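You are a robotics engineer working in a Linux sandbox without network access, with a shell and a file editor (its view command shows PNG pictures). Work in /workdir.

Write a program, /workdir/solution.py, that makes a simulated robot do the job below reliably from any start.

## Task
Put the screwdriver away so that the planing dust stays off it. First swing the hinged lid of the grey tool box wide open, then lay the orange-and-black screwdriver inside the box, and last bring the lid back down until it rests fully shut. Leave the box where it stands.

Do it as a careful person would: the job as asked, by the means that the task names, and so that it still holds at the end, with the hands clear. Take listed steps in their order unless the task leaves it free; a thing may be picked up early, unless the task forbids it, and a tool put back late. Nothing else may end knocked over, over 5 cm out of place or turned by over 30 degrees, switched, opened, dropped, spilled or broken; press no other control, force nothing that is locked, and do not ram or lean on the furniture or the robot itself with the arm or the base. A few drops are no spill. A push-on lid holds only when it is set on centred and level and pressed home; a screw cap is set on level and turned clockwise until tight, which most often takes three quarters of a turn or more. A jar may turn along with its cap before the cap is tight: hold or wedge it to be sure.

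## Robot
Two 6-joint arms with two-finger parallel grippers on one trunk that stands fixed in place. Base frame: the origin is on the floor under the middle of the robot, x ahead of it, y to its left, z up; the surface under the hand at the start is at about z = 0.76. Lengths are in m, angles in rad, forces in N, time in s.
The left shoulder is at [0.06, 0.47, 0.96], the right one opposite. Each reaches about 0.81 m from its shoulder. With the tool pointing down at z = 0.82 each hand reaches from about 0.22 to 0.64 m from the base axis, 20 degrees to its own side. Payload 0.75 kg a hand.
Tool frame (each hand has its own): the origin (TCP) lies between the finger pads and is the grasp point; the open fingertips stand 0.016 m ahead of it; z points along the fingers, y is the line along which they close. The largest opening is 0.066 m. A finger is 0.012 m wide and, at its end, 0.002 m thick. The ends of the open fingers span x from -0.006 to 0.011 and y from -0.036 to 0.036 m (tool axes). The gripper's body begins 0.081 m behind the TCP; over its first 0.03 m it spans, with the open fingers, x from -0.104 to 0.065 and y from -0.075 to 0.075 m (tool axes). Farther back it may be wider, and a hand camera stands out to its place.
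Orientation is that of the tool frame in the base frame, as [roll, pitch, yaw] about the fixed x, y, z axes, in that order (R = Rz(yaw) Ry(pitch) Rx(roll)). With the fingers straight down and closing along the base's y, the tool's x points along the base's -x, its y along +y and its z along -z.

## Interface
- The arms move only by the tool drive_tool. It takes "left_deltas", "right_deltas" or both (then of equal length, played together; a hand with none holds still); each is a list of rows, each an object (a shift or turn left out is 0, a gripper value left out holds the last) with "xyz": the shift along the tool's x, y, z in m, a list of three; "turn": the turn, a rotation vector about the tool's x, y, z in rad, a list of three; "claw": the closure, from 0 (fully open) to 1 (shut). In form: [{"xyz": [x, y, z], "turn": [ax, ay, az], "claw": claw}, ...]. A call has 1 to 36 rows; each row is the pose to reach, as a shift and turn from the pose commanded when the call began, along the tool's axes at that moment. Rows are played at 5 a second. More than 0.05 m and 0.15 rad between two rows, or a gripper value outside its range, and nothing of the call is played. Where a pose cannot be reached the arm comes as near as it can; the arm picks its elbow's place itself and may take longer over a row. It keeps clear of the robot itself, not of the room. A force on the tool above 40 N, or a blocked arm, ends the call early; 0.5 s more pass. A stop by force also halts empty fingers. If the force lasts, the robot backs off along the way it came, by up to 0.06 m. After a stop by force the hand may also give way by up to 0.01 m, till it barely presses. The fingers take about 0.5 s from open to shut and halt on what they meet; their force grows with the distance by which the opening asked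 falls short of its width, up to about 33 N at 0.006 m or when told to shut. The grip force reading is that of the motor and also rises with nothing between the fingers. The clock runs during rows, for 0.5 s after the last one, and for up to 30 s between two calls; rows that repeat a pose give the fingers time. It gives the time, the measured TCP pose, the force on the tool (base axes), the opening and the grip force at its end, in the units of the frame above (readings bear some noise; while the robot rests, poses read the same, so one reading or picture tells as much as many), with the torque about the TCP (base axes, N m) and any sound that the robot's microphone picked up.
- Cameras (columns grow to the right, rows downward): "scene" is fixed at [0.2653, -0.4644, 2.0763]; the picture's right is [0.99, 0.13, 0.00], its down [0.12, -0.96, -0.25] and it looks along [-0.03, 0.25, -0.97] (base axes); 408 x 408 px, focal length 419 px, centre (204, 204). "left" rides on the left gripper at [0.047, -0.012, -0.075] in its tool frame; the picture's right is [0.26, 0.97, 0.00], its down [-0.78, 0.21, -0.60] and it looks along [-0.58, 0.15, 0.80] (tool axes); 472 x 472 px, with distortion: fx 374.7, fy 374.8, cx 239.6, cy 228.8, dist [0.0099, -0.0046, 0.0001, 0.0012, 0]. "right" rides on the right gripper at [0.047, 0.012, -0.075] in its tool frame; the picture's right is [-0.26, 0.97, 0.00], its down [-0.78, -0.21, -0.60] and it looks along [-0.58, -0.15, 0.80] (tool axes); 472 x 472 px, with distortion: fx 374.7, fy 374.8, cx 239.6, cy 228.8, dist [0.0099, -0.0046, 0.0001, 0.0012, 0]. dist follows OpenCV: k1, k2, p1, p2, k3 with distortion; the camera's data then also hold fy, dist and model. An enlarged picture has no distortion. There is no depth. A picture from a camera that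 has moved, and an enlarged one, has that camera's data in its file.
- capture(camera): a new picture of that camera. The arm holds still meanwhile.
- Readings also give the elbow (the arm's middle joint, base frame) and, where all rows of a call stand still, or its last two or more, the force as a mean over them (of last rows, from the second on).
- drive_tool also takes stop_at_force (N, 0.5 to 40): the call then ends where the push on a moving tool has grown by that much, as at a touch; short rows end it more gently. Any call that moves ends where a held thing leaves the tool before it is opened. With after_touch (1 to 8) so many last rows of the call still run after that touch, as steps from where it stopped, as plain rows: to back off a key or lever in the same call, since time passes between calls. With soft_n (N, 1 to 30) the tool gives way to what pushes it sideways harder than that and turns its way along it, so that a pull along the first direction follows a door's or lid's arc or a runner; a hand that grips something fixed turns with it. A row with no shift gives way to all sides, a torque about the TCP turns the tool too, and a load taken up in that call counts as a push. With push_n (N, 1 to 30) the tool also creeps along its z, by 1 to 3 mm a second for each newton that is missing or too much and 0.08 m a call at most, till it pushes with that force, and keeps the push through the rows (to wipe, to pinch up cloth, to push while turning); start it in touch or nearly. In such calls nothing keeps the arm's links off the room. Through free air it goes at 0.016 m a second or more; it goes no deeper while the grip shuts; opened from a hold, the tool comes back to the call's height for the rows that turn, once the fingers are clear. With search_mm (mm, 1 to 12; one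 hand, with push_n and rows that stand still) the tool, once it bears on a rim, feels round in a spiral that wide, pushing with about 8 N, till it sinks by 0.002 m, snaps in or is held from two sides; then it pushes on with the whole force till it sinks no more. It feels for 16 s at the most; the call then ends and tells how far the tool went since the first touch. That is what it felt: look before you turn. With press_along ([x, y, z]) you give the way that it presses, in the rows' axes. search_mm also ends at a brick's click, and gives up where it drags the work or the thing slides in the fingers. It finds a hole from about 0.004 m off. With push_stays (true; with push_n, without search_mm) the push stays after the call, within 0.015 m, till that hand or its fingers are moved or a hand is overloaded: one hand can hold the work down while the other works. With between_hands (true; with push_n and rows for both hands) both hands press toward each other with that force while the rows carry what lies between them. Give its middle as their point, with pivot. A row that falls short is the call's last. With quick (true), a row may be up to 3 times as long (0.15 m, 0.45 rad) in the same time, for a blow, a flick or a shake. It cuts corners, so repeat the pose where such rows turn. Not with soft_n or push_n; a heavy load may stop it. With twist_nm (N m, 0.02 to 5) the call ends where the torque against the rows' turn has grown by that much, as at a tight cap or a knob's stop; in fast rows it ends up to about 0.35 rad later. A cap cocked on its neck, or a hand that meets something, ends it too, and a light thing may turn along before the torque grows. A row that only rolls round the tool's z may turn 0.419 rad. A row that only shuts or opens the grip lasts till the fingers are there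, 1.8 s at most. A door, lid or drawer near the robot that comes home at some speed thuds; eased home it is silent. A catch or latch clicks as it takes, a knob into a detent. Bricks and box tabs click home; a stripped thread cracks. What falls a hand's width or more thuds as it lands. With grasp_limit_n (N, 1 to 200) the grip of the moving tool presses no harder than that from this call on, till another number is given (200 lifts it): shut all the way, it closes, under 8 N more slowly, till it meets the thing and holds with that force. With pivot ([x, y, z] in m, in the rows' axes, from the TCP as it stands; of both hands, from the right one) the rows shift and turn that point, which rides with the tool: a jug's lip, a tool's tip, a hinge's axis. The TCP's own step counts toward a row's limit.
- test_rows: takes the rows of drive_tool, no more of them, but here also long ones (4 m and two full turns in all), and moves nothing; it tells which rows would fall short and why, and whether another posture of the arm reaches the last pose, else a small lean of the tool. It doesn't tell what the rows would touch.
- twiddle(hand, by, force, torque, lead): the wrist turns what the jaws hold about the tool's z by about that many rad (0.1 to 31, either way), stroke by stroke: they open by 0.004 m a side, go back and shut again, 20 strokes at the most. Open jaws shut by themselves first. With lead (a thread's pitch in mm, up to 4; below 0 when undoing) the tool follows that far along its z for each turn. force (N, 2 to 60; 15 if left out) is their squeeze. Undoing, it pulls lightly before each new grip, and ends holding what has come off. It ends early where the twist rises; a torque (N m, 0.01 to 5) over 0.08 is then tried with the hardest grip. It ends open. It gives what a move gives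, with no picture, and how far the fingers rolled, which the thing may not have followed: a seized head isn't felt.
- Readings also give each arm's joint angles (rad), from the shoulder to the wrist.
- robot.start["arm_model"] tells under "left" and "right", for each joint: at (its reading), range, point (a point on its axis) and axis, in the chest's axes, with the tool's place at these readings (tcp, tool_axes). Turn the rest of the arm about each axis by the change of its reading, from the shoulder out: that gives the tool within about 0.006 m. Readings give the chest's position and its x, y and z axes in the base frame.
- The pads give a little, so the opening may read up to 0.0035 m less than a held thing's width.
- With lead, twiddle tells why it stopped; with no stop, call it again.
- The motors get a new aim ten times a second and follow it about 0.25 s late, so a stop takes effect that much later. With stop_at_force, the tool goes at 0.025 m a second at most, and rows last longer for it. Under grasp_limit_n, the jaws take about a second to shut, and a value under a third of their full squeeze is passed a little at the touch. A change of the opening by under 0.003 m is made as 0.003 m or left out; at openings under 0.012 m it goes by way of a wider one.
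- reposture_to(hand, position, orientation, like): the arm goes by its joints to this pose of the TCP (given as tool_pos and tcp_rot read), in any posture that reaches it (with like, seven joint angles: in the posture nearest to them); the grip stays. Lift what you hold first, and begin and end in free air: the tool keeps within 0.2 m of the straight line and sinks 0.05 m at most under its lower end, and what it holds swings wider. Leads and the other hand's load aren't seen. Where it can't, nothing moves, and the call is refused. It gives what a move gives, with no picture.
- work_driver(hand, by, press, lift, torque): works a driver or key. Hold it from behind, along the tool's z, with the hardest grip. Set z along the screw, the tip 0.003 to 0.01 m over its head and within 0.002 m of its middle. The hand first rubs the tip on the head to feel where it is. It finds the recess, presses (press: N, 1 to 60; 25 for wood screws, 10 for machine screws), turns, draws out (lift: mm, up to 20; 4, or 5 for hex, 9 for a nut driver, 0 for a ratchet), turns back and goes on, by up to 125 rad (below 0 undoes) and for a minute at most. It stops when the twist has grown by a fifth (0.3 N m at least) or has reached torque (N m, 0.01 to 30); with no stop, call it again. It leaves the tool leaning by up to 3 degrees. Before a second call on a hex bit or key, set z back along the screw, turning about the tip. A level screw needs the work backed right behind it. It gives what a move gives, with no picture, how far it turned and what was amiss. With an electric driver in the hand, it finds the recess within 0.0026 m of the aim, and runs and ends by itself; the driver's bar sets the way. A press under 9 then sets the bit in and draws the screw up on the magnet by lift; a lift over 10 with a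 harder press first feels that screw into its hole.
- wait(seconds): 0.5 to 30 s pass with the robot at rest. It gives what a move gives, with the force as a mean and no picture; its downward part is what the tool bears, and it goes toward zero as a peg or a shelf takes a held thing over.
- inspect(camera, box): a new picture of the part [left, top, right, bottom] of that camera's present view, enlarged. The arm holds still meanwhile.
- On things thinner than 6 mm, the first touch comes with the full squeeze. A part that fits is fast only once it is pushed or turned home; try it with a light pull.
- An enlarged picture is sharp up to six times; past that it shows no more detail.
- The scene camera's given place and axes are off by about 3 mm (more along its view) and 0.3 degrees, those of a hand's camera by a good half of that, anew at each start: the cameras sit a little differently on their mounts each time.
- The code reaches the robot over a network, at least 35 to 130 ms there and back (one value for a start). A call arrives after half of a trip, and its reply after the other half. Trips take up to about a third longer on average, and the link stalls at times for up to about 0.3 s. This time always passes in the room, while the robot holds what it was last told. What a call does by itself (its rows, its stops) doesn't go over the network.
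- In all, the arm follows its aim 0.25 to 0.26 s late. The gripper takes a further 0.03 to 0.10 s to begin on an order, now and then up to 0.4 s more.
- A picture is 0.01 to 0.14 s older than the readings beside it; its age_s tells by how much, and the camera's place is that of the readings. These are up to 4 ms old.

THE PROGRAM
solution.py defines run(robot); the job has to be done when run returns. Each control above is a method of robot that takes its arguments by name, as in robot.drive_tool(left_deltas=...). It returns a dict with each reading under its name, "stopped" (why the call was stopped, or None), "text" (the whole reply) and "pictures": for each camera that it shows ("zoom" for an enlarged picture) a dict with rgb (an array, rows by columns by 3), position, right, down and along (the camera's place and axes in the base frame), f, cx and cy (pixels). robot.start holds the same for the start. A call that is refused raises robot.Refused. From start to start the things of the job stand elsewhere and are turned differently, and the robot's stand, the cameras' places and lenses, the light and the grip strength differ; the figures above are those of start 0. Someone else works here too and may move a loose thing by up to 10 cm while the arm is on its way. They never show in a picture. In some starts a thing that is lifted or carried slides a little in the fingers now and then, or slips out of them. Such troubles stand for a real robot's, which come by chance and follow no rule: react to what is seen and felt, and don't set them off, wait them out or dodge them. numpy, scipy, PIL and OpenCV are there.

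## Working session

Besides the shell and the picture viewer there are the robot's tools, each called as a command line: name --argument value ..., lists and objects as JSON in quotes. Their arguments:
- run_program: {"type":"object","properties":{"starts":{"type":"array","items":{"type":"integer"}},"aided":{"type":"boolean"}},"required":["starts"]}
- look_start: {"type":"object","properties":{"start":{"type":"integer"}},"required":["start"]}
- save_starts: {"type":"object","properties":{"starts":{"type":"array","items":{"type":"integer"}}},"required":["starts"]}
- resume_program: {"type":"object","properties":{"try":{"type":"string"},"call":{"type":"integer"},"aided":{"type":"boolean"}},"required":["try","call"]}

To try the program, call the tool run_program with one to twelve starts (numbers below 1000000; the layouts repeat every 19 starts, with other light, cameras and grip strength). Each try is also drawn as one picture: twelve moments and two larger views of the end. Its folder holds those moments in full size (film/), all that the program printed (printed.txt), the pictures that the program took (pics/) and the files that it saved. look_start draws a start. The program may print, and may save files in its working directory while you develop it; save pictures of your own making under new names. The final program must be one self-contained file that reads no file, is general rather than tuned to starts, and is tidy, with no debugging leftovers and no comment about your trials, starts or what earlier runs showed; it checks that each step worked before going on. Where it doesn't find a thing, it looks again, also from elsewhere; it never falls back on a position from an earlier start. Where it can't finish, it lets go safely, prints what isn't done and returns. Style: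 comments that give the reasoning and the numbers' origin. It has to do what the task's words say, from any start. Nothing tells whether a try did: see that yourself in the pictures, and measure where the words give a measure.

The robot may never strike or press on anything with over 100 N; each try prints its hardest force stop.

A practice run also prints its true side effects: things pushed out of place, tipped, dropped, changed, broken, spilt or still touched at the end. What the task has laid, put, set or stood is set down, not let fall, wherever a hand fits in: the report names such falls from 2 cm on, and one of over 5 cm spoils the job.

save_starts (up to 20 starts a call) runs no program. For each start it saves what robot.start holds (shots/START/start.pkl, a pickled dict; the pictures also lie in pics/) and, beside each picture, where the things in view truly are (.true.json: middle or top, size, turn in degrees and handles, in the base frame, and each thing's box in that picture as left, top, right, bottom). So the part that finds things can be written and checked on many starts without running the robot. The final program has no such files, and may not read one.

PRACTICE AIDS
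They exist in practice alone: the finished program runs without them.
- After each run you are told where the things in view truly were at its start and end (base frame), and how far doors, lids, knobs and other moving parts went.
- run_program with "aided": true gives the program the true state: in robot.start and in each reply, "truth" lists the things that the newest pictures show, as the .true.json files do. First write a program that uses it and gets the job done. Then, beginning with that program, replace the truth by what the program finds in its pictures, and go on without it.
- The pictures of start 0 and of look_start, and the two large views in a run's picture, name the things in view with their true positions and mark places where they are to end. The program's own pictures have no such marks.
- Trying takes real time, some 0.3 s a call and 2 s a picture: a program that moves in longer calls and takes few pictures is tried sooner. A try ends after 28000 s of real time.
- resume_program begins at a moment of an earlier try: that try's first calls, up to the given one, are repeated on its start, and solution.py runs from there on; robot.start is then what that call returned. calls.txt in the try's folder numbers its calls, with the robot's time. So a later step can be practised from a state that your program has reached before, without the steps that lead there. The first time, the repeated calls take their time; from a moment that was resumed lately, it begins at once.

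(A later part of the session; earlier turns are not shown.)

```bash
cd /workdir && ls && cat mk.sh && wc -l src/* && cat src/a_head.py src/b_arm.py
```

```text
__pycache__
ba.py
ba2.py
ba2m.pkl
ba2x.pkl
ba3.py
data.py
dev.py
exp1.py
exp10.py
exp11.py
exp12.py
exp13.py
exp14.py
exp15.py
exp16.py
exp17.py
exp18.py
exp19.py
exp2.py
exp20.py
exp21.py
exp3.py
exp4.py
exp5.py
exp6.py
exp7.py
exp8.py
exp9.py
hand.py
layouts.pkl
lib.py
lib2.py
mk.sh
model.pkl
mont.py
pics
runs
shots
solution.py
src
start0
t1.py
t1x.pkl
torq.py
view
vis0.py
vis1.py
visx.py
#!/bin/sh
cd /workdir; cat src/a_head.py src/b_arm.py src/c_box.py src/d_driver.py src/e_job.py $( [ "$1" = final ] || echo src/z_dev.py ) > solution.py; python3 -m py_compile solution.py
   60 src/a_head.py
  192 src/b_arm.py
  262 src/c_box.py
   80 src/d_driver.py
  472 src/e_job.py
   51 src/z_dev.py
 1117 total
"""Put the screwdriver away: open the tool box, lay the screwdriver in it, shut the lid."""
import warnings

import cv2
import numpy as np
from scipy import ndimage, optimize
from scipy.spatial.transform import Rotation

UP = np.array([0.0, 0.0, 1.0])
TABLE_Z = 0.76


class Unfinished(Exception):
    """A step could not be done; the message says which."""


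# ---------------------------------------------------------------- geometry

def vec(*parts):
    return np.array(parts, float)


def unit(v):
    return v / np.linalg.norm(v, axis=-1, keepdims=True)


def turn(rotvec):
    return Rotation.from_rotvec(rotvec).as_matrix()


def rotvec(matrix):
    return Rotation.from_matrix(matrix).as_rotvec()


def about_x(degrees):
    return turn([np.radians(degrees), 0, 0])


def about_y(degrees):
    return turn([0, np.radians(degrees), 0])


def about_z(degrees):
    return turn([0, 0, np.radians(degrees)])


def heading(v):
    return np.degrees(np.arctan2(v[1], v[0]))


def side_on(yaw, pitch):
    """Tool axes with the fingers pointing at `yaw`, `pitch` degrees under the level, and one jaw
    above the other. The camera is then on the fingers' left."""
    return about_z(yaw) @ about_y(pitch) @ np.array([[0, 0, 1.0], [1, 0, 0], [0, 1, 0]])


def top_down(yaw):
    """Tool axes with the fingers straight down and the camera looking toward `yaw` degrees."""
    return about_z(yaw) @ np.diag([-1.0, 1.0, -1.0])


# ---------------------------------------------------------------- arms

TIP = 0.016        # fingertips ahead of the TCP
JAW = 0.033        # each open jaw beside the tool's axis
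OPEN, SHUT = 0.0, 1.0


class Kinematics:
    """One arm from robot.start["arm_model"]; the third of its seven joints is a stand-in."""
    JOINTS = [0, 1, 3, 4, 5, 6]

    def __init__(self, model, chest):
        self.home = np.array(model["at"])[self.JOINTS]
        self.low, self.high = np.array(model["range"])[self.JOINTS].T
        self.points = np.array(model["point"])[self.JOINTS] + chest
        self.axes = unit(np.array(model["axis"])[self.JOINTS])
        self.tcp = np.array(model["tcp"]) + chest
        self.tool = Rotation.from_matrix(np.array(model["tool_axes"]).T).as_matrix()

    def forward(self, angles):
        """TCP, tool axes and the 6 x 6 Jacobian at these joint angles."""
        rot, shift, points, axes = np.eye(3), np.zeros(3), [], []
        for point, axis, angle in zip(self.points, self.axes, angles - self.home):
            points.append(rot @ point + shift)
            axes.append(rot @ axis)
            step = turn(axis * angle)
            shift, rot = shift + rot @ (point - step @ point), rot @ step
        tcp = rot @ self.tcp + shift
        return tcp, rot @ self.tool, np.c_[np.cross(axes, tcp - np.array(points)), axes].T

    def inverse(self, pos, rot, seed):
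        """The joint angles next to `seed` that come nearest to the pose, and the miss in m."""
        angles, weight = np.array(seed, float), vec(1, 1, 1, 0.3, 0.3, 0.3)
        for _ in range(80):
            tcp, axes, jacobian = self.forward(angles)
            miss = np.r_[pos - tcp, rotvec(rot @ axes.T)] * weight
            if np.linalg.norm(miss) < 1e-4:
                break
            jacobian = jacobian * weight[:, None]
            step = jacobian.T @ np.linalg.solve(jacobian @ jacobian.T + 1e-4 * np.eye(6), miss)
            angles = np.clip(angles + step / max(1, np.abs(step).max() / 0.4), self.low, self.high)
        return angles, np.linalg.norm(miss)


class Rig:
    """The robot with its latest readings, its two hands and the place of the box."""

    def __init__(self, robot):
        self.robot = robot
        self.readings = dict(robot.start)
        self.left, self.right = Hand(self, "left"), Hand(self, "right")
        self.box_pos = self.box_rot = None

    def call(self, control, **arguments):
        reply = getattr(self.robot, control)(**arguments)
        self.readings.update(reply)
        return reply

    def photo(self, camera):
        return Photo(self.call("capture", camera=camera)["pictures"][camera])

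    def drive(self, goals, step=0.03, claw=None, hold=0, **options):
        """Take the commanded pose of each hand in `goals` straight to its (pos, rot), at most
        `step` m and 0.12 rad a row. True if all rows were played."""
        begin = {hand: (hand.aim_pos, hand.aim_rot) for hand in goals}
        moves = {hand: (pos - hand.aim_pos, rotvec(hand.aim_rot.T @ rot))
                 for hand, (pos, rot) in goals.items()}
        count = max(int(max(np.linalg.norm(shift) / step, np.linalg.norm(spin) / 0.12)) + 1
                    for shift, spin in moves.values())
        shares = np.minimum(np.arange(1, count + hold + 1) / count, 1)
        for first in range(0, len(shares), 36):
            deltas = {}
            for hand, (shift, spin) in moves.items():
                rows = deltas[hand.side + "_deltas"] = []
                for share in shares[first:first + 36]:
                    pos, rot = begin[hand][0] + shift * share, begin[hand][1] @ turn(spin * share)
                    rows.append({"xyz": (hand.aim_rot.T @ (pos - hand.aim_pos)).tolist(),
                                 "turn": rotvec(hand.aim_rot.T @ rot).tolist()})
                    if claw is not None:
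                        rows[-1]["claw"] = float(claw)
                hand.aim_pos, hand.aim_rot = pos, rot
            reply = self.call("drive_tool", **deltas, **options)
            if reply["stopped"] or "out of reach" in reply["text"]:
                # The robot then takes the measured pose for the commanded one.
                for hand in goals:
                    hand.aim_pos, hand.aim_rot = hand.read_pos, hand.read_rot
                return False
        return True


class Hand:
    """One hand. Three poses differ on these soft arms: the commanded one (aim), the one that the
    motors read, and the true one. The last is the reading plus an error that the hand's camera
    measures, and that holds for a few centimetres around the place where it was measured."""

    def __init__(self, rig, side):
        self.rig, self.side = rig, side
        start = rig.robot.start
        self.kinematics = Kinematics(start["arm_model"][side], np.array(start["chest position"]))
        self.aim_pos, self.aim_rot = self.read_pos, self.read_rot
        self.outward = 1 if side == "left" else -1    # the sign of y on its own side
        self.parked = False
        self.forget()

    def forget(self):
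        self.error_pos, self.error_rot = np.zeros(3), np.eye(3)

    def reading(self, name):
        return self.rig.readings[f"{self.side}_{name}"]

    @property
    def read_pos(self):
        return np.array(self.reading("tool_pos"))

    @property
    def read_rot(self):
        return Rotation.from_euler("xyz", self.reading("tcp_rot")).as_matrix()

    @property
    def gap(self):
        return self.reading("finger_gap")

    @property
    def angles(self):
        return np.array(self.reading("joint angles"))[Kinematics.JOINTS]

    @property
    def pos(self):
        """The true TCP in the box frame."""
        return self.rig.box_rot.T @ (self.read_pos + self.error_pos - self.rig.box_pos)

    @property
    def rot(self):
        """The true tool axes in the box frame."""
        return self.rig.box_rot.T @ self.error_rot @ self.read_rot

    def as_read(self, pos, rot):
        """What the motors read when the hand is truly at this pose of the box frame."""
        rig = self.rig
        return rig.box_pos + rig.box_rot @ pos - self.error_pos, self.error_rot.T @ rig.box_rot @ rot

    def aim_for(self, pos, rot):
        """The command for a pose of the box frame, given that the arm trails as much as now."""
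        pos, rot = self.as_read(pos, rot)
        return self.aim_pos + pos - self.read_pos, rot @ self.read_rot.T @ self.aim_rot

    def aim_by(self, shift):
        return self.aim_pos + self.rig.box_rot @ vec(*shift), self.aim_rot

    def go(self, pos, rot, **options):
        return self.rig.drive({self: self.aim_for(pos, rot)}, **options)

    def shift(self, shift, **options):
        return self.rig.drive({self: self.aim_by(shift)}, **options)

    def reach(self, pos, rot, within=0.004, **options):
        """Go to a pose of the box frame and make up for what joint friction leaves undone."""
        for _ in range(4):
            if not self.go(pos, rot, **options):
                return False
            if np.linalg.norm(self.pos - pos) < within:
                break
        return True

    def grip(self, claw, force=200):
        return self.rig.drive({self: (self.aim_pos, self.aim_rot)}, claw=claw, hold=1,
                              grasp_limit_n=force)

    def swing_to(self, pos, rot):
        """Go by the joints, through free air, to a pose of the base frame: elbow up and wrist
        unflipped, as at the start."""
        shoulder = self.kinematics.points[1]
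        slew = np.radians(heading(pos - 0.2 * rot[:, 2] - shoulder)) * self.kinematics.axes[0, 2]
        fits = [self.kinematics.inverse(pos, rot, [slew, 0.1, 1.6, roll, 1.4, spin])
                for roll in (0, -1.2, 1.2) for spin in (0, -2, 2)]
        angles, _ = min(fits, key=lambda fit: 100 * fit[1] + (fit[0][4] < 0) + 0.1 * abs(fit[0][3]))
        with warnings.catch_warnings():
            warnings.simplefilter("ignore")    # a level tool is the Euler angles' singular case
            euler = Rotation.from_matrix(rot).as_euler("xyz")
        reply = self.rig.call("reposture_to", hand=self.side, position=pos.tolist(),
                              orientation=euler.tolist(), like=np.insert(angles, 2, 0).tolist())
        self.aim_pos, self.aim_rot = (self.read_pos, self.read_rot) if reply["stopped"] else (pos, rot)
        self.parked = False
        return not reply["stopped"]

    def park(self):
        """Out to the hand's own side, where the arm hides nothing from the scene camera."""
        if not self.parked:
            yaw, shoulder = 69 * self.outward, self.kinematics.points[1]
            self.parked = self.swing_to(shoulder + about_z(yaw) @ vec(0.24, 0, 0.2), top_down(yaw))
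```

```bash
cd /workdir && cat src/e_job.py
```

```text
# ---------------------------------------------------------------- looking

AJAR = 2.3           # degrees; the lid rests on its catch there
GOOD_SHARE = 0.45    # true fits find 0.55 to 0.8 of the edges


def locate_box(rig):
    """Find the box in the scene camera's picture, anywhere in front of the robot, and return the
    lid's angle. From above, a lid that is ajar looks shut."""
    middle = vec(0.37, 0.05, TABLE_Z)
    for _ in range(3):
        fit = BoxFit(rig.photo("scene"), middle, np.eye(3), np.zeros(3), vec(0.3, 0.3, 0.003, 0.002, 0.002, 1))
        places = [np.r_[-about_z(yaw) @ vec(x, y, 0), 0, 0, np.radians(yaw)]
                  for x in (-0.1, 0, 0.1) for y in np.linspace(-0.3, 0.3, 7) for yaw in range(-32, 33, 4)]
        _, share, state = max((fit.search([np.r_[place, lid] for place in places], np.r_[np.zeros(6), lid], 2)
                               for lid in (0, WIDE_OPEN)), key=lambda result: result[0])
        if share > GOOD_SHARE:
            rig.box_rot = about_z(-np.degrees(state[5]))
            rig.box_pos = middle - rig.box_rot @ vec(*state[:2], 0)
            return state[6]
        rig.left.park()
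        rig.right.park()
    raise Unfinished("the tool box was not found")


def sight(hand, guesses, wide):
    """Fit the box in a new picture of this hand's camera, from each of these believed states.
    `wide` is for a new posture, where the readings may be off by 30 mm and 8 degrees."""
    box_rot = hand.error_rot.T @ hand.rig.box_rot
    fit = BoxFit(hand.rig.photo(hand.side), hand.read_pos - box_rot @ hand.pos, box_rot, hand.pos,
                 np.repeat([0.012, 0.06] if wide else [0.0045, 0.03], 3), finger_mask(hand))
    if wide:
        tilts = (-6, -2, 2, 6)
        changes = np.array([np.r_[fit.axes[:, 2] * depth, fit.axes @ np.radians([nod, pan, roll]), 0]
                            for depth in (-0.014, 0, 0.014) for nod in tilts for pan in tilts
                            for roll in np.linspace(-10, 10, 9)])
        fits = [fit.search(guess + changes, guess, 3) for guess in guesses]
    else:
        fits = [fit.refine(guess, guess) for guess in guesses]
    _, share, state = max(fits, key=lambda result: result[0])
    return state if share > GOOD_SHARE else None


def look(hand, lids, wide=False):
    """Measure where the hand truly is and return the lid's angle, which is near one of `lids`."""
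    guesses = [np.r_[np.zeros(6), lid] for lid in lids]
    state = sight(hand, guesses, wide)
    if state is None:    # once more, from a little higher
        hand.shift([0, 0, 0.02] if wide else [0, 0, 0])
        state = sight(hand, guesses, True)
    if state is None:
        raise Unfinished(f"the {hand.side} camera did not find the tool box")
    box_rot = hand.rig.box_rot
    hand.error_pos = hand.error_pos + box_rot @ state[:3]
    hand.error_rot = box_rot @ turn(state[3:6]) @ box_rot.T @ hand.error_rot
    return state[6]


def come_to_see(hand, pos, rot, above, lids):
    """Take up a new posture from `above` it (the arm follows a descent closely, a rise not) and
    look."""
    hand.forget()
    if not (hand.swing_to(*hand.as_read(pos + above, rot)) and hand.go(pos, rot, claw=OPEN)):
        if np.linalg.norm(hand.pos - pos) > 0.04:
            raise Unfinished(f"the {hand.side} hand was stopped on its way to the tool box")
    return look(hand, lids, wide=True)


def withdraw(hand):
    """Let go, back off and park."""
    if hand.parked:
        return
    if hand.rig.box_pos is not None:
        if hand.rot[2, 2] > -0.8:    # a level hand may have its fingers under the lid
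            hand.shift(-0.06 * hand.rot[:, 2] * [1, 1, 0], step=0.015, claw=OPEN if hand.gap > 0.01 else None)
        hand.shift([0, 0, max(0.28 - hand.pos[2], 0)])
        if hand.rot[2, 2] < -0.8:    # and an upright one may be next to the open lid
            hand.shift([0, hand.outward * max(0.33 - hand.outward * hand.pos[1], 0), 0])
    hand.park()


# ---------------------------------------------------------------- the lid

# The catch holds more than the empty box weighs, so one hand pulls at the tab while the other keeps
# the body down. Neither can follow the lid's whole arc in a grip without dragging the box, so from
# 20 degrees on the lid rides on shut fingers, which reach in from both ends like rods.
PINCH_ROT = side_on(0, 20)    # the lower fingertip under the tab, the upper one on the flat top
PINCH_POS = vec(-HALF_WIDTH, 0, 0.1205) - PINCH_ROT @ vec(0, -JAW, TIP)
PROP_ANGLE = 20


def end_rot(rig):
    """The right hand square to the box's end: its fingertips hold on the wall only within about 15
    degrees of that. On a box turned clockwise it splits the difference, to stay off the robot."""
    return side_on(90 - min(heading(rig.box_rot[:, 0]), 0) / 2, 8)


def under_lid(rig, degrees, out=0.0):
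    """The pose at which the right hand's shut fingers bear the lid's rim at this angle, or `out`
    of it along the fingers. They taper, and are 20 mm from their axis where the rim lies on them."""
    rot = side_on(np.interp(degrees, [20, 60], [heading(end_rot(rig)[:, 2]), 80]), 8)
    tip = vec(-0.06, -0.168, RIM_Z - np.interp(degrees, [30, 90], [0.02, 0.012]))
    return on_lid(tip, degrees) - rot[:, 2] * (TIP + out), rot


def behind_lid(degrees, out=0.0):
    """The same for the left hand's fingers, against the lid's top."""
    rot = side_on(-78, 8) @ about_z(180)
    return on_lid(vec(-0.055, 0.165, LID_Z + 0.014), degrees) - rot[:, 2] * (TIP + out), rot


def end_view(hand):
    """A pose, in the posture of the two above, from which the camera sees both box and lid."""
    rot = side_on(-90 * hand.outward, 12) @ about_z(90 + 90 * hand.outward)
    return vec(-0.085, 0.31 * hand.outward, 0.18), rot


def see_end(hand, lid):
    return come_to_see(hand, *end_view(hand), vec(0, 0.03 * hand.outward, 0.13), [lid])


def see_front(hand):
    return come_to_see(hand, PINCH_POS + [-0.07, 0, 0.04], PINCH_ROT, vec(-0.01, 0, 0.11), [0, AJAR])


def pinch_lid(left, lid):
    """The jaws clear the lid by only 4 mm a side, so the hand looks at every step."""
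    pos, rot = on_lid(PINCH_POS, lid), about_y(lid) @ PINCH_ROT
    for offset in ([-0.035, 0, 0.025], [-0.015, 0, 0.012]):
        left.go(pos + offset, rot, step=0.01)
        look(left, [lid])
    for _ in range(4):
        left.go(pos + [-0.014, 0, 0], rot, step=0.004)
        look(left, [lid])
        if left.pos[2] < pos[2] + 0.0015:
            break
    for _ in range(4):
        left.shift([pos[0] + 0.002 - left.pos[0], 0, 0], step=0.004)
        look(left, [lid])
        if left.pos[0] > pos[0] - 0.002:
            break
    left.grip(SHUT)
    if not 0.054 < left.gap < 0.063:    # 0.055 from tab to top, taken aslant
        raise Unfinished("the fingers did not get hold of the lid")


def pull_catch(rig, grip_pos, harder):
    """Pull the tab up step by step while the right fingertips press on the end wall and drag it
    down. Both arms give about 1 mm a newton, so the shifts are forces more than ways."""
    left, right = rig.left, rig.right

    def both(up, inward, down):
        return rig.drive({left: left.aim_by([0, 0, up]), right: right.aim_by([0, inward, -down])}, step=0.003)

    both(0.016, 0.022 + harder, 0.003)
    for pull in range(10):
        whole = both(0.008, 0.0015, 0.003 if pull < 2 else 0.001)
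        if left.gap < 0.05:
            raise Unfinished("the lid slipped out of the fingers")
        if left.pos[2] > grip_pos[2] + 0.008:
            # Either the lid has come up or the whole box; the hand rides on the lid in both cases.
            state = sight(left, [np.r_[on_lid(grip_pos, lid) - left.pos, 0, 0, 0, lid]
                                 for lid in (0, 3, 5, 7, 9, 11, 13)], False)
            if state is not None and state[6] > AJAR:
                return
        if not whole or left.pos[2] > grip_pos[2] + 0.04:
            break
    left.go(grip_pos, left.rot, step=0.005)
    raise Unfinished("the lid's catch did not give")


def lower_lid(rig, degrees):
    """Bring the lid down on the right hand's fingers, and let it slide off their taper."""
    right = rig.right
    for angle in np.linspace(degrees, 14, int((degrees - 14) / 8) + 2)[1:]:
        right.go(*under_lid(rig, angle), step=0.008)
    rot = end_rot(rig)
    for out, height in ((0.005, 0.140), (0.015, 0.133), (0.025, 0.129), (0.035, 0.128), (0.06, 0.128)):
        right.go(vec(-0.06, -0.168, height) - rot[:, 2] * (TIP + out), rot, step=0.003)


def carry_lid(rig, angles):
    """Take the lid over its point of balance, near 68 degrees, between the fingers of both hands.
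    They leave it 11 degrees of play, so that they never squeeze it."""
    for angle in angles:
        if not rig.drive({rig.right: rig.right.aim_for(*under_lid(rig, min(angle, 90))),
                          rig.left: rig.left.aim_for(*behind_lid(angle + 11))}, step=0.008):
            print("A hand fell short along the lid's arc.")


def open_lid(rig, attempt):
    left, right = rig.left, rig.right
    if locate_box(rig) > 90:
        return
    # The right fingertips go on the end wall, near its front and just under the rim.
    hold_rot = end_rot(rig)
    hold_pos = vec(-0.068, -HALF_LENGTH, 0.108) - hold_rot[:, 2] * TIP
    come_to_see(right, hold_pos + [0, -0.07, 0.03], hold_rot, vec(0, -0.01, 0.17), [0, AJAR])
    lid = AJAR if see_front(left) > AJAR / 2 else 0
    right.go(hold_pos + [0, -0.025, 0.01], hold_rot, step=0.01)
    look(right, [lid])
    right.go(hold_pos + [0, -0.005, 0], hold_rot, step=0.005, claw=SHUT)
    pinch_lid(left, lid)
    grip_pos, grip_rot = on_lid(left.pos, -lid), about_y(-lid) @ left.rot
    if not lid:
        pull_catch(rig, grip_pos, 0.005 * attempt)

    right.reach(hold_pos + [0, -0.03, 0.035], hold_rot, within=0.008)
    for angle in (12, PROP_ANGLE):
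        left.go(on_lid(grip_pos, angle), about_y(angle) @ grip_rot, step=0.008)
    left.reach(on_lid(grip_pos, PROP_ANGLE), about_y(PROP_ANGLE) @ grip_rot, within=0.008, step=0.008)
    if left.gap < 0.05:
        raise Unfinished("the lid slipped out of the fingers")
    right.reach(*under_lid(rig, PROP_ANGLE - 3, 0.05))
    right.go(*under_lid(rig, PROP_ANGLE - 3), step=0.01)
    right.reach(*under_lid(rig, PROP_ANGLE), step=0.005)
    left.grip(OPEN)
    left.shift(left.rot @ vec(0, -0.005, -0.03), step=0.006)
    left.shift([-0.04, 0, 0.03])
    left.shift([-0.02, 0.15, 0.06])
    try:
        if see_end(left, PROP_ANGLE) < PROP_ANGLE - 8:
            raise Unfinished("the lid does not lie on the right hand's fingers")
    except Unfinished:
        lower_lid(rig, PROP_ANGLE)
        raise

    left.go(*behind_lid(70, 0.1), claw=SHUT)
    left.reach(*behind_lid(70))
    for angle in (28, 36, 44, 51, 58):
        right.go(*under_lid(rig, angle), step=0.008)
    carry_lid(rig, (66, 74, 82, 90, 98, 104))
    rig.drive({right: right.aim_for(*under_lid(rig, 90, 0.1)), left: left.aim_for(*behind_lid(115, 0.1))})
    left.go(*end_view(left), claw=OPEN)
    if look(left, [WIDE_OPEN], wide=True) < WIDE_OPEN - 10:
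        raise Unfinished("the lid did not come wide open")


def press_home(left):
    """Press on the lid's front edge, harder and harder, until the catch clicks."""
    rot = side_on(0, 45)
    pos = vec(-0.08, 0.03, LID_Z) - rot[:, 2] * TIP
    left.reach(pos + [-0.04, 0, 0.05], rot, within=0.01, claw=SHUT)
    left.go(pos + [0, 0, 0.015], rot)
    for _ in range(8):
        if not left.shift([0, 0, -0.01], step=0.005) or "click" in left.rig.readings["text"]:
            break
    left.reach(pos + [0, 0, 0.04], rot, within=0.02)
    left.go(pos + [-0.06, 0, 0.04], rot, claw=OPEN)
    left.go(PINCH_POS + [-0.07, 0, 0.04], PINCH_ROT)


def shut_lid(rig, attempt):
    left, right = rig.left, rig.right
    if locate_box(rig) > 90:
        for hand in (left, right):
            see_end(hand, WIDE_OPEN)
        rig.drive({right: right.aim_for(*under_lid(rig, 88, 0.1)), left: left.aim_for(*behind_lid(115, 0.1))},
                  claw=SHUT)
        left.reach(*behind_lid(115))
        right.reach(*under_lid(rig, 88))
        carry_lid(rig, (93, 85, 77, 69, 61, 53, 45))
        left.go(*behind_lid(62, 0.1))
        lower_lid(rig, 45)
        withdraw(right)
        left.go(*end_view(left), claw=OPEN)
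        withdraw(left)
    if see_front(left) > AJAR / 2:
        press_home(left)
        if look(left, [0, AJAR], wide=True) > AJAR / 2:
            raise Unfinished("the lid's catch did not take")


# ---------------------------------------------------------------- the screwdriver

# The gripper's body, in tool axes.
GRIPPER = np.array([[x, y, z] for x in np.linspace(-0.104, 0.065, 7) for y in np.linspace(-0.075, 0.075, 5)
                    for z in (-0.081, -0.11, -0.14)])
GRIP_DEPTH = 0.007    # the handle's axis beyond the TCP; the fingertips then stay 6 mm over the table
LOOK_OFFSETS = vec(-0.05, 0, 0.11), vec(-0.04, 0, 0.055)    # in the handle's axes; both orange parts show


def clearance(pos, rot):
    """How far the gripper's body stays from the box and its open lid."""
    points = pos + GRIPPER @ rot.T
    return min(np.linalg.norm(np.maximum(np.abs(part - [0, 0, height]) - [HALF_WIDTH, HALF_LENGTH, half], 0),
                              axis=1).min()
               for part, height, half in ((points, 0.062, 0.062), (on_lid(points, -WIDE_OPEN), 0.16, 0.04)))


def grasp_pose(middle, axes, lean, roll=0.0):
    """The hand over the handle, leaning toward its butt and rolled about it by so many degrees."""
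    rot = axes @ about_x(roll) @ about_y(-lean) @ top_down(0)
    return middle - GRIP_DEPTH * rot[:, 2], rot


def stretch(rig):
    """From 0 for a box near the right shoulder to 1 for one at the end of the arm's reach."""
    spot = rig.box_pos + rig.box_rot @ vec(0, -0.1, 0)
    return np.interp(np.linalg.norm((spot - rig.right.kinematics.points[1])[:2]), [0.52, 0.6], [0, 1])


def laying_pose(rig, lean):
    """The screwdriver along the box's floor, tip to the left. The gripper's body dips under the
    rim, so it goes in the middle of the box's width and keeps off the end wall."""
    slope = np.radians(lean)
    room = 0.065 / np.cos(slope) + 0.1 * np.tan(slope) + 0.04 - 0.018 * stretch(rig)
    return grasp_pose(vec(0, room - HALF_LENGTH, FLOOR_Z + AXIS_Z), about_z(90), lean)


def in_box(middle):
    return abs(middle[0]) < HALF_WIDTH and abs(middle[1]) < HALF_LENGTH and middle[2] < RIM_Z / 2


def screwdriver_from_above(rig):
    """The handle's middle and axes in the box frame by the scene camera, or None."""
    photo, level = rig.photo("scene"), TABLE_Z + AXIS_Z
    spots = {tuple(np.round(one[1] + other[1], 6) / 2) for one, other in orange_pairs(photo, level, 0.25)}
    for spot in sorted(spots, key=lambda spot: np.linalg.norm(spot - rig.box_pos))[:6]:
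        local = (spot - photo.pos) @ photo.rot
        half = 0.13 * photo.focal[0] / local[2]
        middle = np.clip(photo.pixels(local), half, np.subtract(photo.rgb.shape[1::-1], half))
        reply = rig.call("inspect", camera="scene", box=np.r_[middle - half, middle + half].astype(int).tolist())
        found = fit_screwdriver(Photo(reply["pictures"]["zoom"]), level, 0.001)
        if found:
            return rig.box_rot.T @ (found[0] - rig.box_pos), rig.box_rot.T @ found[1]
    return None


def screwdriver_from_hand(hand):
    """The same by a hand's camera, as that hand must go to meet it."""
    found = fit_screwdriver(hand.rig.photo(hand.side), TABLE_Z + AXIS_Z - hand.error_pos[2], 0.015)
    if not found:
        return None
    to_box = hand.rig.box_rot.T @ hand.error_rot
    return hand.pos + to_box @ (found[0] - hand.read_pos), about_z(heading(to_box @ found[1][:, 0]))


def wrist_yaw(rig, middle, axes):
    """The handle's heading in the box frame, counted so that the wrist, which turns 175 degrees
    either way from the arm's own heading, can follow. Beyond that the jaws turn the handle."""
    arm = heading(middle - rig.box_rot.T @ (rig.right.kinematics.points[1] - rig.box_pos))
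    return arm + np.clip((heading(axes[:, 0]) - arm + 180) % 360 - 180, -168, 168)


def plan_grasp(rig, middle, axes):
    """The lean and roll that keep the gripper off the box. A far box asks for a lean, too."""
    def cost(tilt):
        pos, rot = grasp_pose(middle, axes, *tilt)
        room = min(clearance(pos + axes @ offset, rot) for offset in (np.zeros(3), *LOOK_OFFSETS))
        return 2000 * max(0.03 - room, 0) + abs(tilt[0] - 15 * stretch(rig)) + 1.2 * abs(tilt[1])

    return min(((lean, roll) for lean in range(-15, 19, 3) for roll in range(-15, 16, 3)), key=cost)


def holds_handle(hand):
    return 0.022 < hand.gap < 0.04    # the grip is 27 to 34 mm thick


def pick_screwdriver(rig, middle, axes):
    """Returns the hand's yaw and lean."""
    hand = rig.right
    hand.forget()
    yaw = wrist_yaw(rig, middle, axes)
    tilt = plan_grasp(rig, middle, about_z(yaw))
    pos, rot = grasp_pose(middle, about_z(yaw), *tilt)
    hand.swing_to(*hand.as_read(pos + [0, 0, 0.22], rot))
    for offset in LOOK_OFFSETS:
        for _ in range(3):
            hand.go(pos + about_z(yaw) @ offset, rot, claw=OPEN)
            found = screwdriver_from_hand(hand)
            if not found or abs(wrist_yaw(rig, *found) - yaw) > 90:
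                raise Unfinished("the screwdriver is not where it was seen")
            moved, middle = np.linalg.norm(found[0] - middle), found[0]
            yaw = wrist_yaw(rig, *found)
            if moved > 0.04:
                tilt = plan_grasp(rig, middle, about_z(yaw))
            pos, rot = grasp_pose(middle, about_z(yaw), *tilt)
            if moved < 0.02:
                break
    # Jaws at 54 mm leave 10 mm a side and keep off what lies beside the handle.
    hand.reach(pos - 0.035 * rot[:, 2], rot, within=0.003, claw=0.18)
    hand.go(pos, rot, step=0.008, stop_at_force=15)
    if hand.pos[2] > pos[2] + 0.003:
        hand.go(pos, rot, step=0.004, stop_at_force=15)
    if hand.pos[2] > pos[2] + 0.008:
        raise Unfinished("the fingers met something above the screwdriver")
    hand.grip(SHUT)
    if holds_handle(hand):
        hand.shift([0, 0, 0.06], step=0.012)
    if not holds_handle(hand):
        raise Unfinished("the fingers did not get hold of the screwdriver")
    return yaw, tilt[0]


def set_down(hand, pos, rot):
    """Lower the screwdriver until it bears on what is under it, and open the jaws."""
    hand.reach(pos + [0, 0, 0.03], rot, within=0.006, step=0.015)
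    hand.go(pos + [0, 0, 0.012], rot, step=0.006)
    for _ in range(8):
        height = hand.pos[2]
        if not hand.shift([0, 0, -0.005], step=0.003) or hand.pos[2] > height - 0.002:
            break
    hand.grip(0.2)


def lay_screwdriver(rig, yaw, lean):
    hand = rig.right
    pos, rot = laying_pose(rig, lean)
    # Turn beside the box, 4 cm over its rim, where the shaft sweeps clear of the lid and the robot.
    beside, above = vec(-0.04, -0.33, 0.185), pos * [1, 1, 0] + [0, 0, 0.185]
    first = yaw + np.clip(90 - yaw, -40, 40)
    route = [(hand.pos * [1, 1, 0] + [0, 0, 0.185], hand.rot)]
    route += [(beside, about_z(angle - 90) @ rot) for angle in np.linspace(first, 90, int(abs(90 - first) / 120) + 2)]
    for waypoint in route + [(above, rot)]:
        hand.go(*waypoint, step=0.025)
        if not holds_handle(hand):
            raise Unfinished("the screwdriver slipped out of the fingers")
    hand.reach(above - [0, 0, 0.02], rot)
    set_down(hand, pos, rot)
    hand.go(pos + [0, 0, 0.11], rot, step=0.015)
    hand.go(pos + [0, -0.04, 0.14], rot, claw=OPEN)


def stow_screwdriver(rig, attempt):
    hand = rig.right
    if locate_box(rig) < 90:
        raise Unfinished("the lid did not stay open")
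    # The handle will block the camera, so the hand's error over the box is measured beforehand.
    pos, rot = laying_pose(rig, 15 * stretch(rig))
    come_to_see(hand, vec(0, -0.2, 0.24), rot, vec(-0.02, -0.13, 0.06), [WIDE_OPEN])
    hand.go(pos + [0, -0.04, 0.17], rot)
    look(hand, [WIDE_OPEN])
    error = hand.error_pos, hand.error_rot
    withdraw(hand)
    found = screwdriver_from_above(rig)
    if not found:
        raise Unfinished("the screwdriver was not found")
    yaw, lean = pick_screwdriver(rig, *found)
    hand.error_pos, hand.error_rot = error
    lay_screwdriver(rig, yaw, lean)
    found = screwdriver_from_hand(hand)
    if not (found and in_box(found[0])):
        raise Unfinished("the screwdriver does not lie in the box")


# ---------------------------------------------------------------- the job

STEPS = (("open the lid", open_lid), ("lay the screwdriver in the box", stow_screwdriver),
         ("shut the lid", shut_lid))


def run(robot):
    """Each step starts with a look at how things stand and ends with both hands parked, so a step
    that fails can simply be begun again."""
    rig = Rig(robot)
    for number, (name, step) in enumerate(STEPS):
        done = False
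        for attempt in range(ATTEMPTS):
            try:
                step(rig, attempt)
                done = True
            except (Unfinished, robot.Refused) as trouble:
                print(f"Trying to {name}: {trouble}.")
            withdraw(rig.right)
            withdraw(rig.left)
            if done:
                break
        else:
            print("Not done:", "; ".join(name for name, _ in STEPS[number:]) + ".")
            return
    print("The screwdriver lies in the tool box and the lid is shut.")
```

```bash
cd /workdir && cat src/z_dev.py exp20.py exp21.py
```

```text
import pickle, traceback
np.set_printoptions(precision=4, suppress=True, linewidth=250)
ATTEMPTS = 2
RAW = {}; LOG = []; TRUTH = {}; FITS = []
_call = Rig.call
def _logged(self, control, **kw):
    r = _call(self, control, **kw)
    for t in r.get('truth') or []: TRUTH[t['name']] = t
    import sys
    f = sys._getframe(1); st = []
    while f: st.append(f.f_code.co_name); f = f.f_back
    st = [s for s in st if s not in ('drive', 'go', 'shift', 'reach', 'photo', 'grip', '<module>', 'wrapped', 'both', '_logged')][:2]
    LOG.append((control, kw, r, dict(box=(self.box_pos, self.box_rot), where=st, **{h.side: (h.error_pos, h.error_rot, h.aim_pos, h.aim_rot) for h in (self.left, self.right)})))
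    s = ''
    if control in ('drive_tool', 'reposture_to') and self.box_pos is not None:
        for h in (self.left, self.right):
            if h.side + '_deltas' in kw or kw.get('hand') == h.side:
                s += ' %s %s lag %s F %s g%.1f' % (h.side[0], (h.pos * 1000).round().astype(int), ((h.aim_pos - h.read_pos) * 1000).round().astype(int), np.round(h.reading('force')).astype(int), h.gap * 1000)
        b, l, d = (TRUTH.get(n) for n in ('tool box', 'tool box lid', 'cross screwdriver'))
        if b and l: s += ' | box %s %d t%d lid %.1f' % (b['centre'][:2], b['yaw'], b['tilt'], l['now'])
        if d and any('screw' in x or 'set_' in x for x in st): s += ' sd %s y%d t%d' % ((self.box_rot.T @ (np.array(d['handles'][0]) - self.box_pos) * 1000).round().astype(int), d['yaw'], d['tilt'])
        print(len(LOG), st[0] + s)
    if r.get('stopped') or 'out of reach' in r['text']: print('   !!', len(LOG), (r['stopped'] or [l for l in r['text'].split('\n') if 'out of reach' in l][0])[:200])
    for l in r['text'].split('\n'):
        if any(w in l for w in ('sound', 'hear', 'click', 'thud')): print('   ))', len(LOG), l[:120])
    return r
Rig.call = _logged
_refine = BoxFit.refine
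def _r(self, *a, **k):
    out = _refine(self, *a, **k); FITS.append(out); return out
BoxFit.refine = _r
def _wrap(name, show):
    fn = RAW[name] = globals()[name]
    def wrapped(*a, **k):
        FITS.clear(); out = fn(*a, **k); print('   ..', len(LOG), name, show(out, *a)); return out
    globals()[name] = wrapped
def _fit(out, *a):
    sc, sh, x = max(FITS, key=lambda f: f[0]); l = TRUTH.get('tool box lid')
    return 'score %.0f share %.2f %s %s lid %.1f (%s)' % (sc, sh, (x[:3] * 1000).round(1), np.degrees(x[3:6]).round(1), x[6], l and l['now'])
_wrap('sight', _fit); _wrap('locate_box', _fit)
for _n in ('screwdriver_from_above', 'screwdriver_from_hand'): _wrap(_n, lambda o, *a: o and ((o[0] * 1000).round(1), round(heading(o[1][:, 0]))))
_wrap('plan_grasp', lambda o, *a: o)
_run = run
def run(robot):
    for t in robot.start.get('truth') or []: TRUTH[t['name']] = t
    try: _run(robot)
    except SystemExit: pass
    except Exception: traceback.print_exc(); print(traceback.format_exc())
    finally: pickle.dump([('start', {}, robot.start, {})] + LOG, open('log.pkl', 'wb'))

def rel(rig, tag, lid=0):
    left = rig.left
    st = _sight(left, [np.r_[G[0] - left.pos, 0, 0, 0, 0]], False)
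    if st is None: print('  no fit'); return
    p, R = left.pos + st[:3], turn(st[3:6]) @ left.rot
    g = left.gap / 2
    lo, hi = p + R @ vec(0, -g, TIP), p + R @ vec(0, g, TIP)
    z = R[:, 2]; zr = left.rot[:, 2]
    print('   REL', tag, 'lower', (lo * 1000).round(1), 'upper', (hi * 1000).round(1), 'pitch %.1f yaw %.1f' % (-np.degrees(np.arcsin(z[2])), heading(z)), '(read %.1f %.1f)' % (-np.degrees(np.arcsin(zr[2])), heading(zr)), 'grip', left.reading('gripper_force'), 'T', left.reading('wrist_torque'), 'Bpitch %.1f yaw %.1f' % (-np.degrees(np.arcsin(rig.right.rot[2, 2])), heading(rig.right.rot[:, 2])))
G = [None]
def pull_catch(rig, grip_pos, harder):
    left, right = rig.left, rig.right; G[0] = grip_pos
    def both(a, b): return rig.drive({left: left.aim_by(a), right: right.aim_by(b)}, step=0.003)
    rel(rig, 'pinched')
    dx = -0.6 if harder else 0
    both([0, 0, 0.008], [dx * 0.011, 0.011, -0.001]); rel(rig, 'half')
    both([0, 0, 0.008], [dx * 0.011, 0.011, -0.002]); rel(rig, 'full')
    for pull in range(14):
        ok = both([0, 0, 0.004], [dx * 0.0007, 0.0007, -0.0015 if pull < 4 else -0.0005])
        if left.gap < 0.05 or not ok: break
        if TRUTH['tool box lid']['now'] > 1: print('POP'); raise SystemExit
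        rel(rig, 'pull %d' % pull)
    raise Unfinished('x')
_sight = RAW['sight']

PINCH_ROT = side_on(0, 8)
PINCH_POS = vec(-0.106, -0.018, 0.1195) - PINCH_ROT @ vec(0, -JAW, TIP)
ATTEMPTS = 1
```

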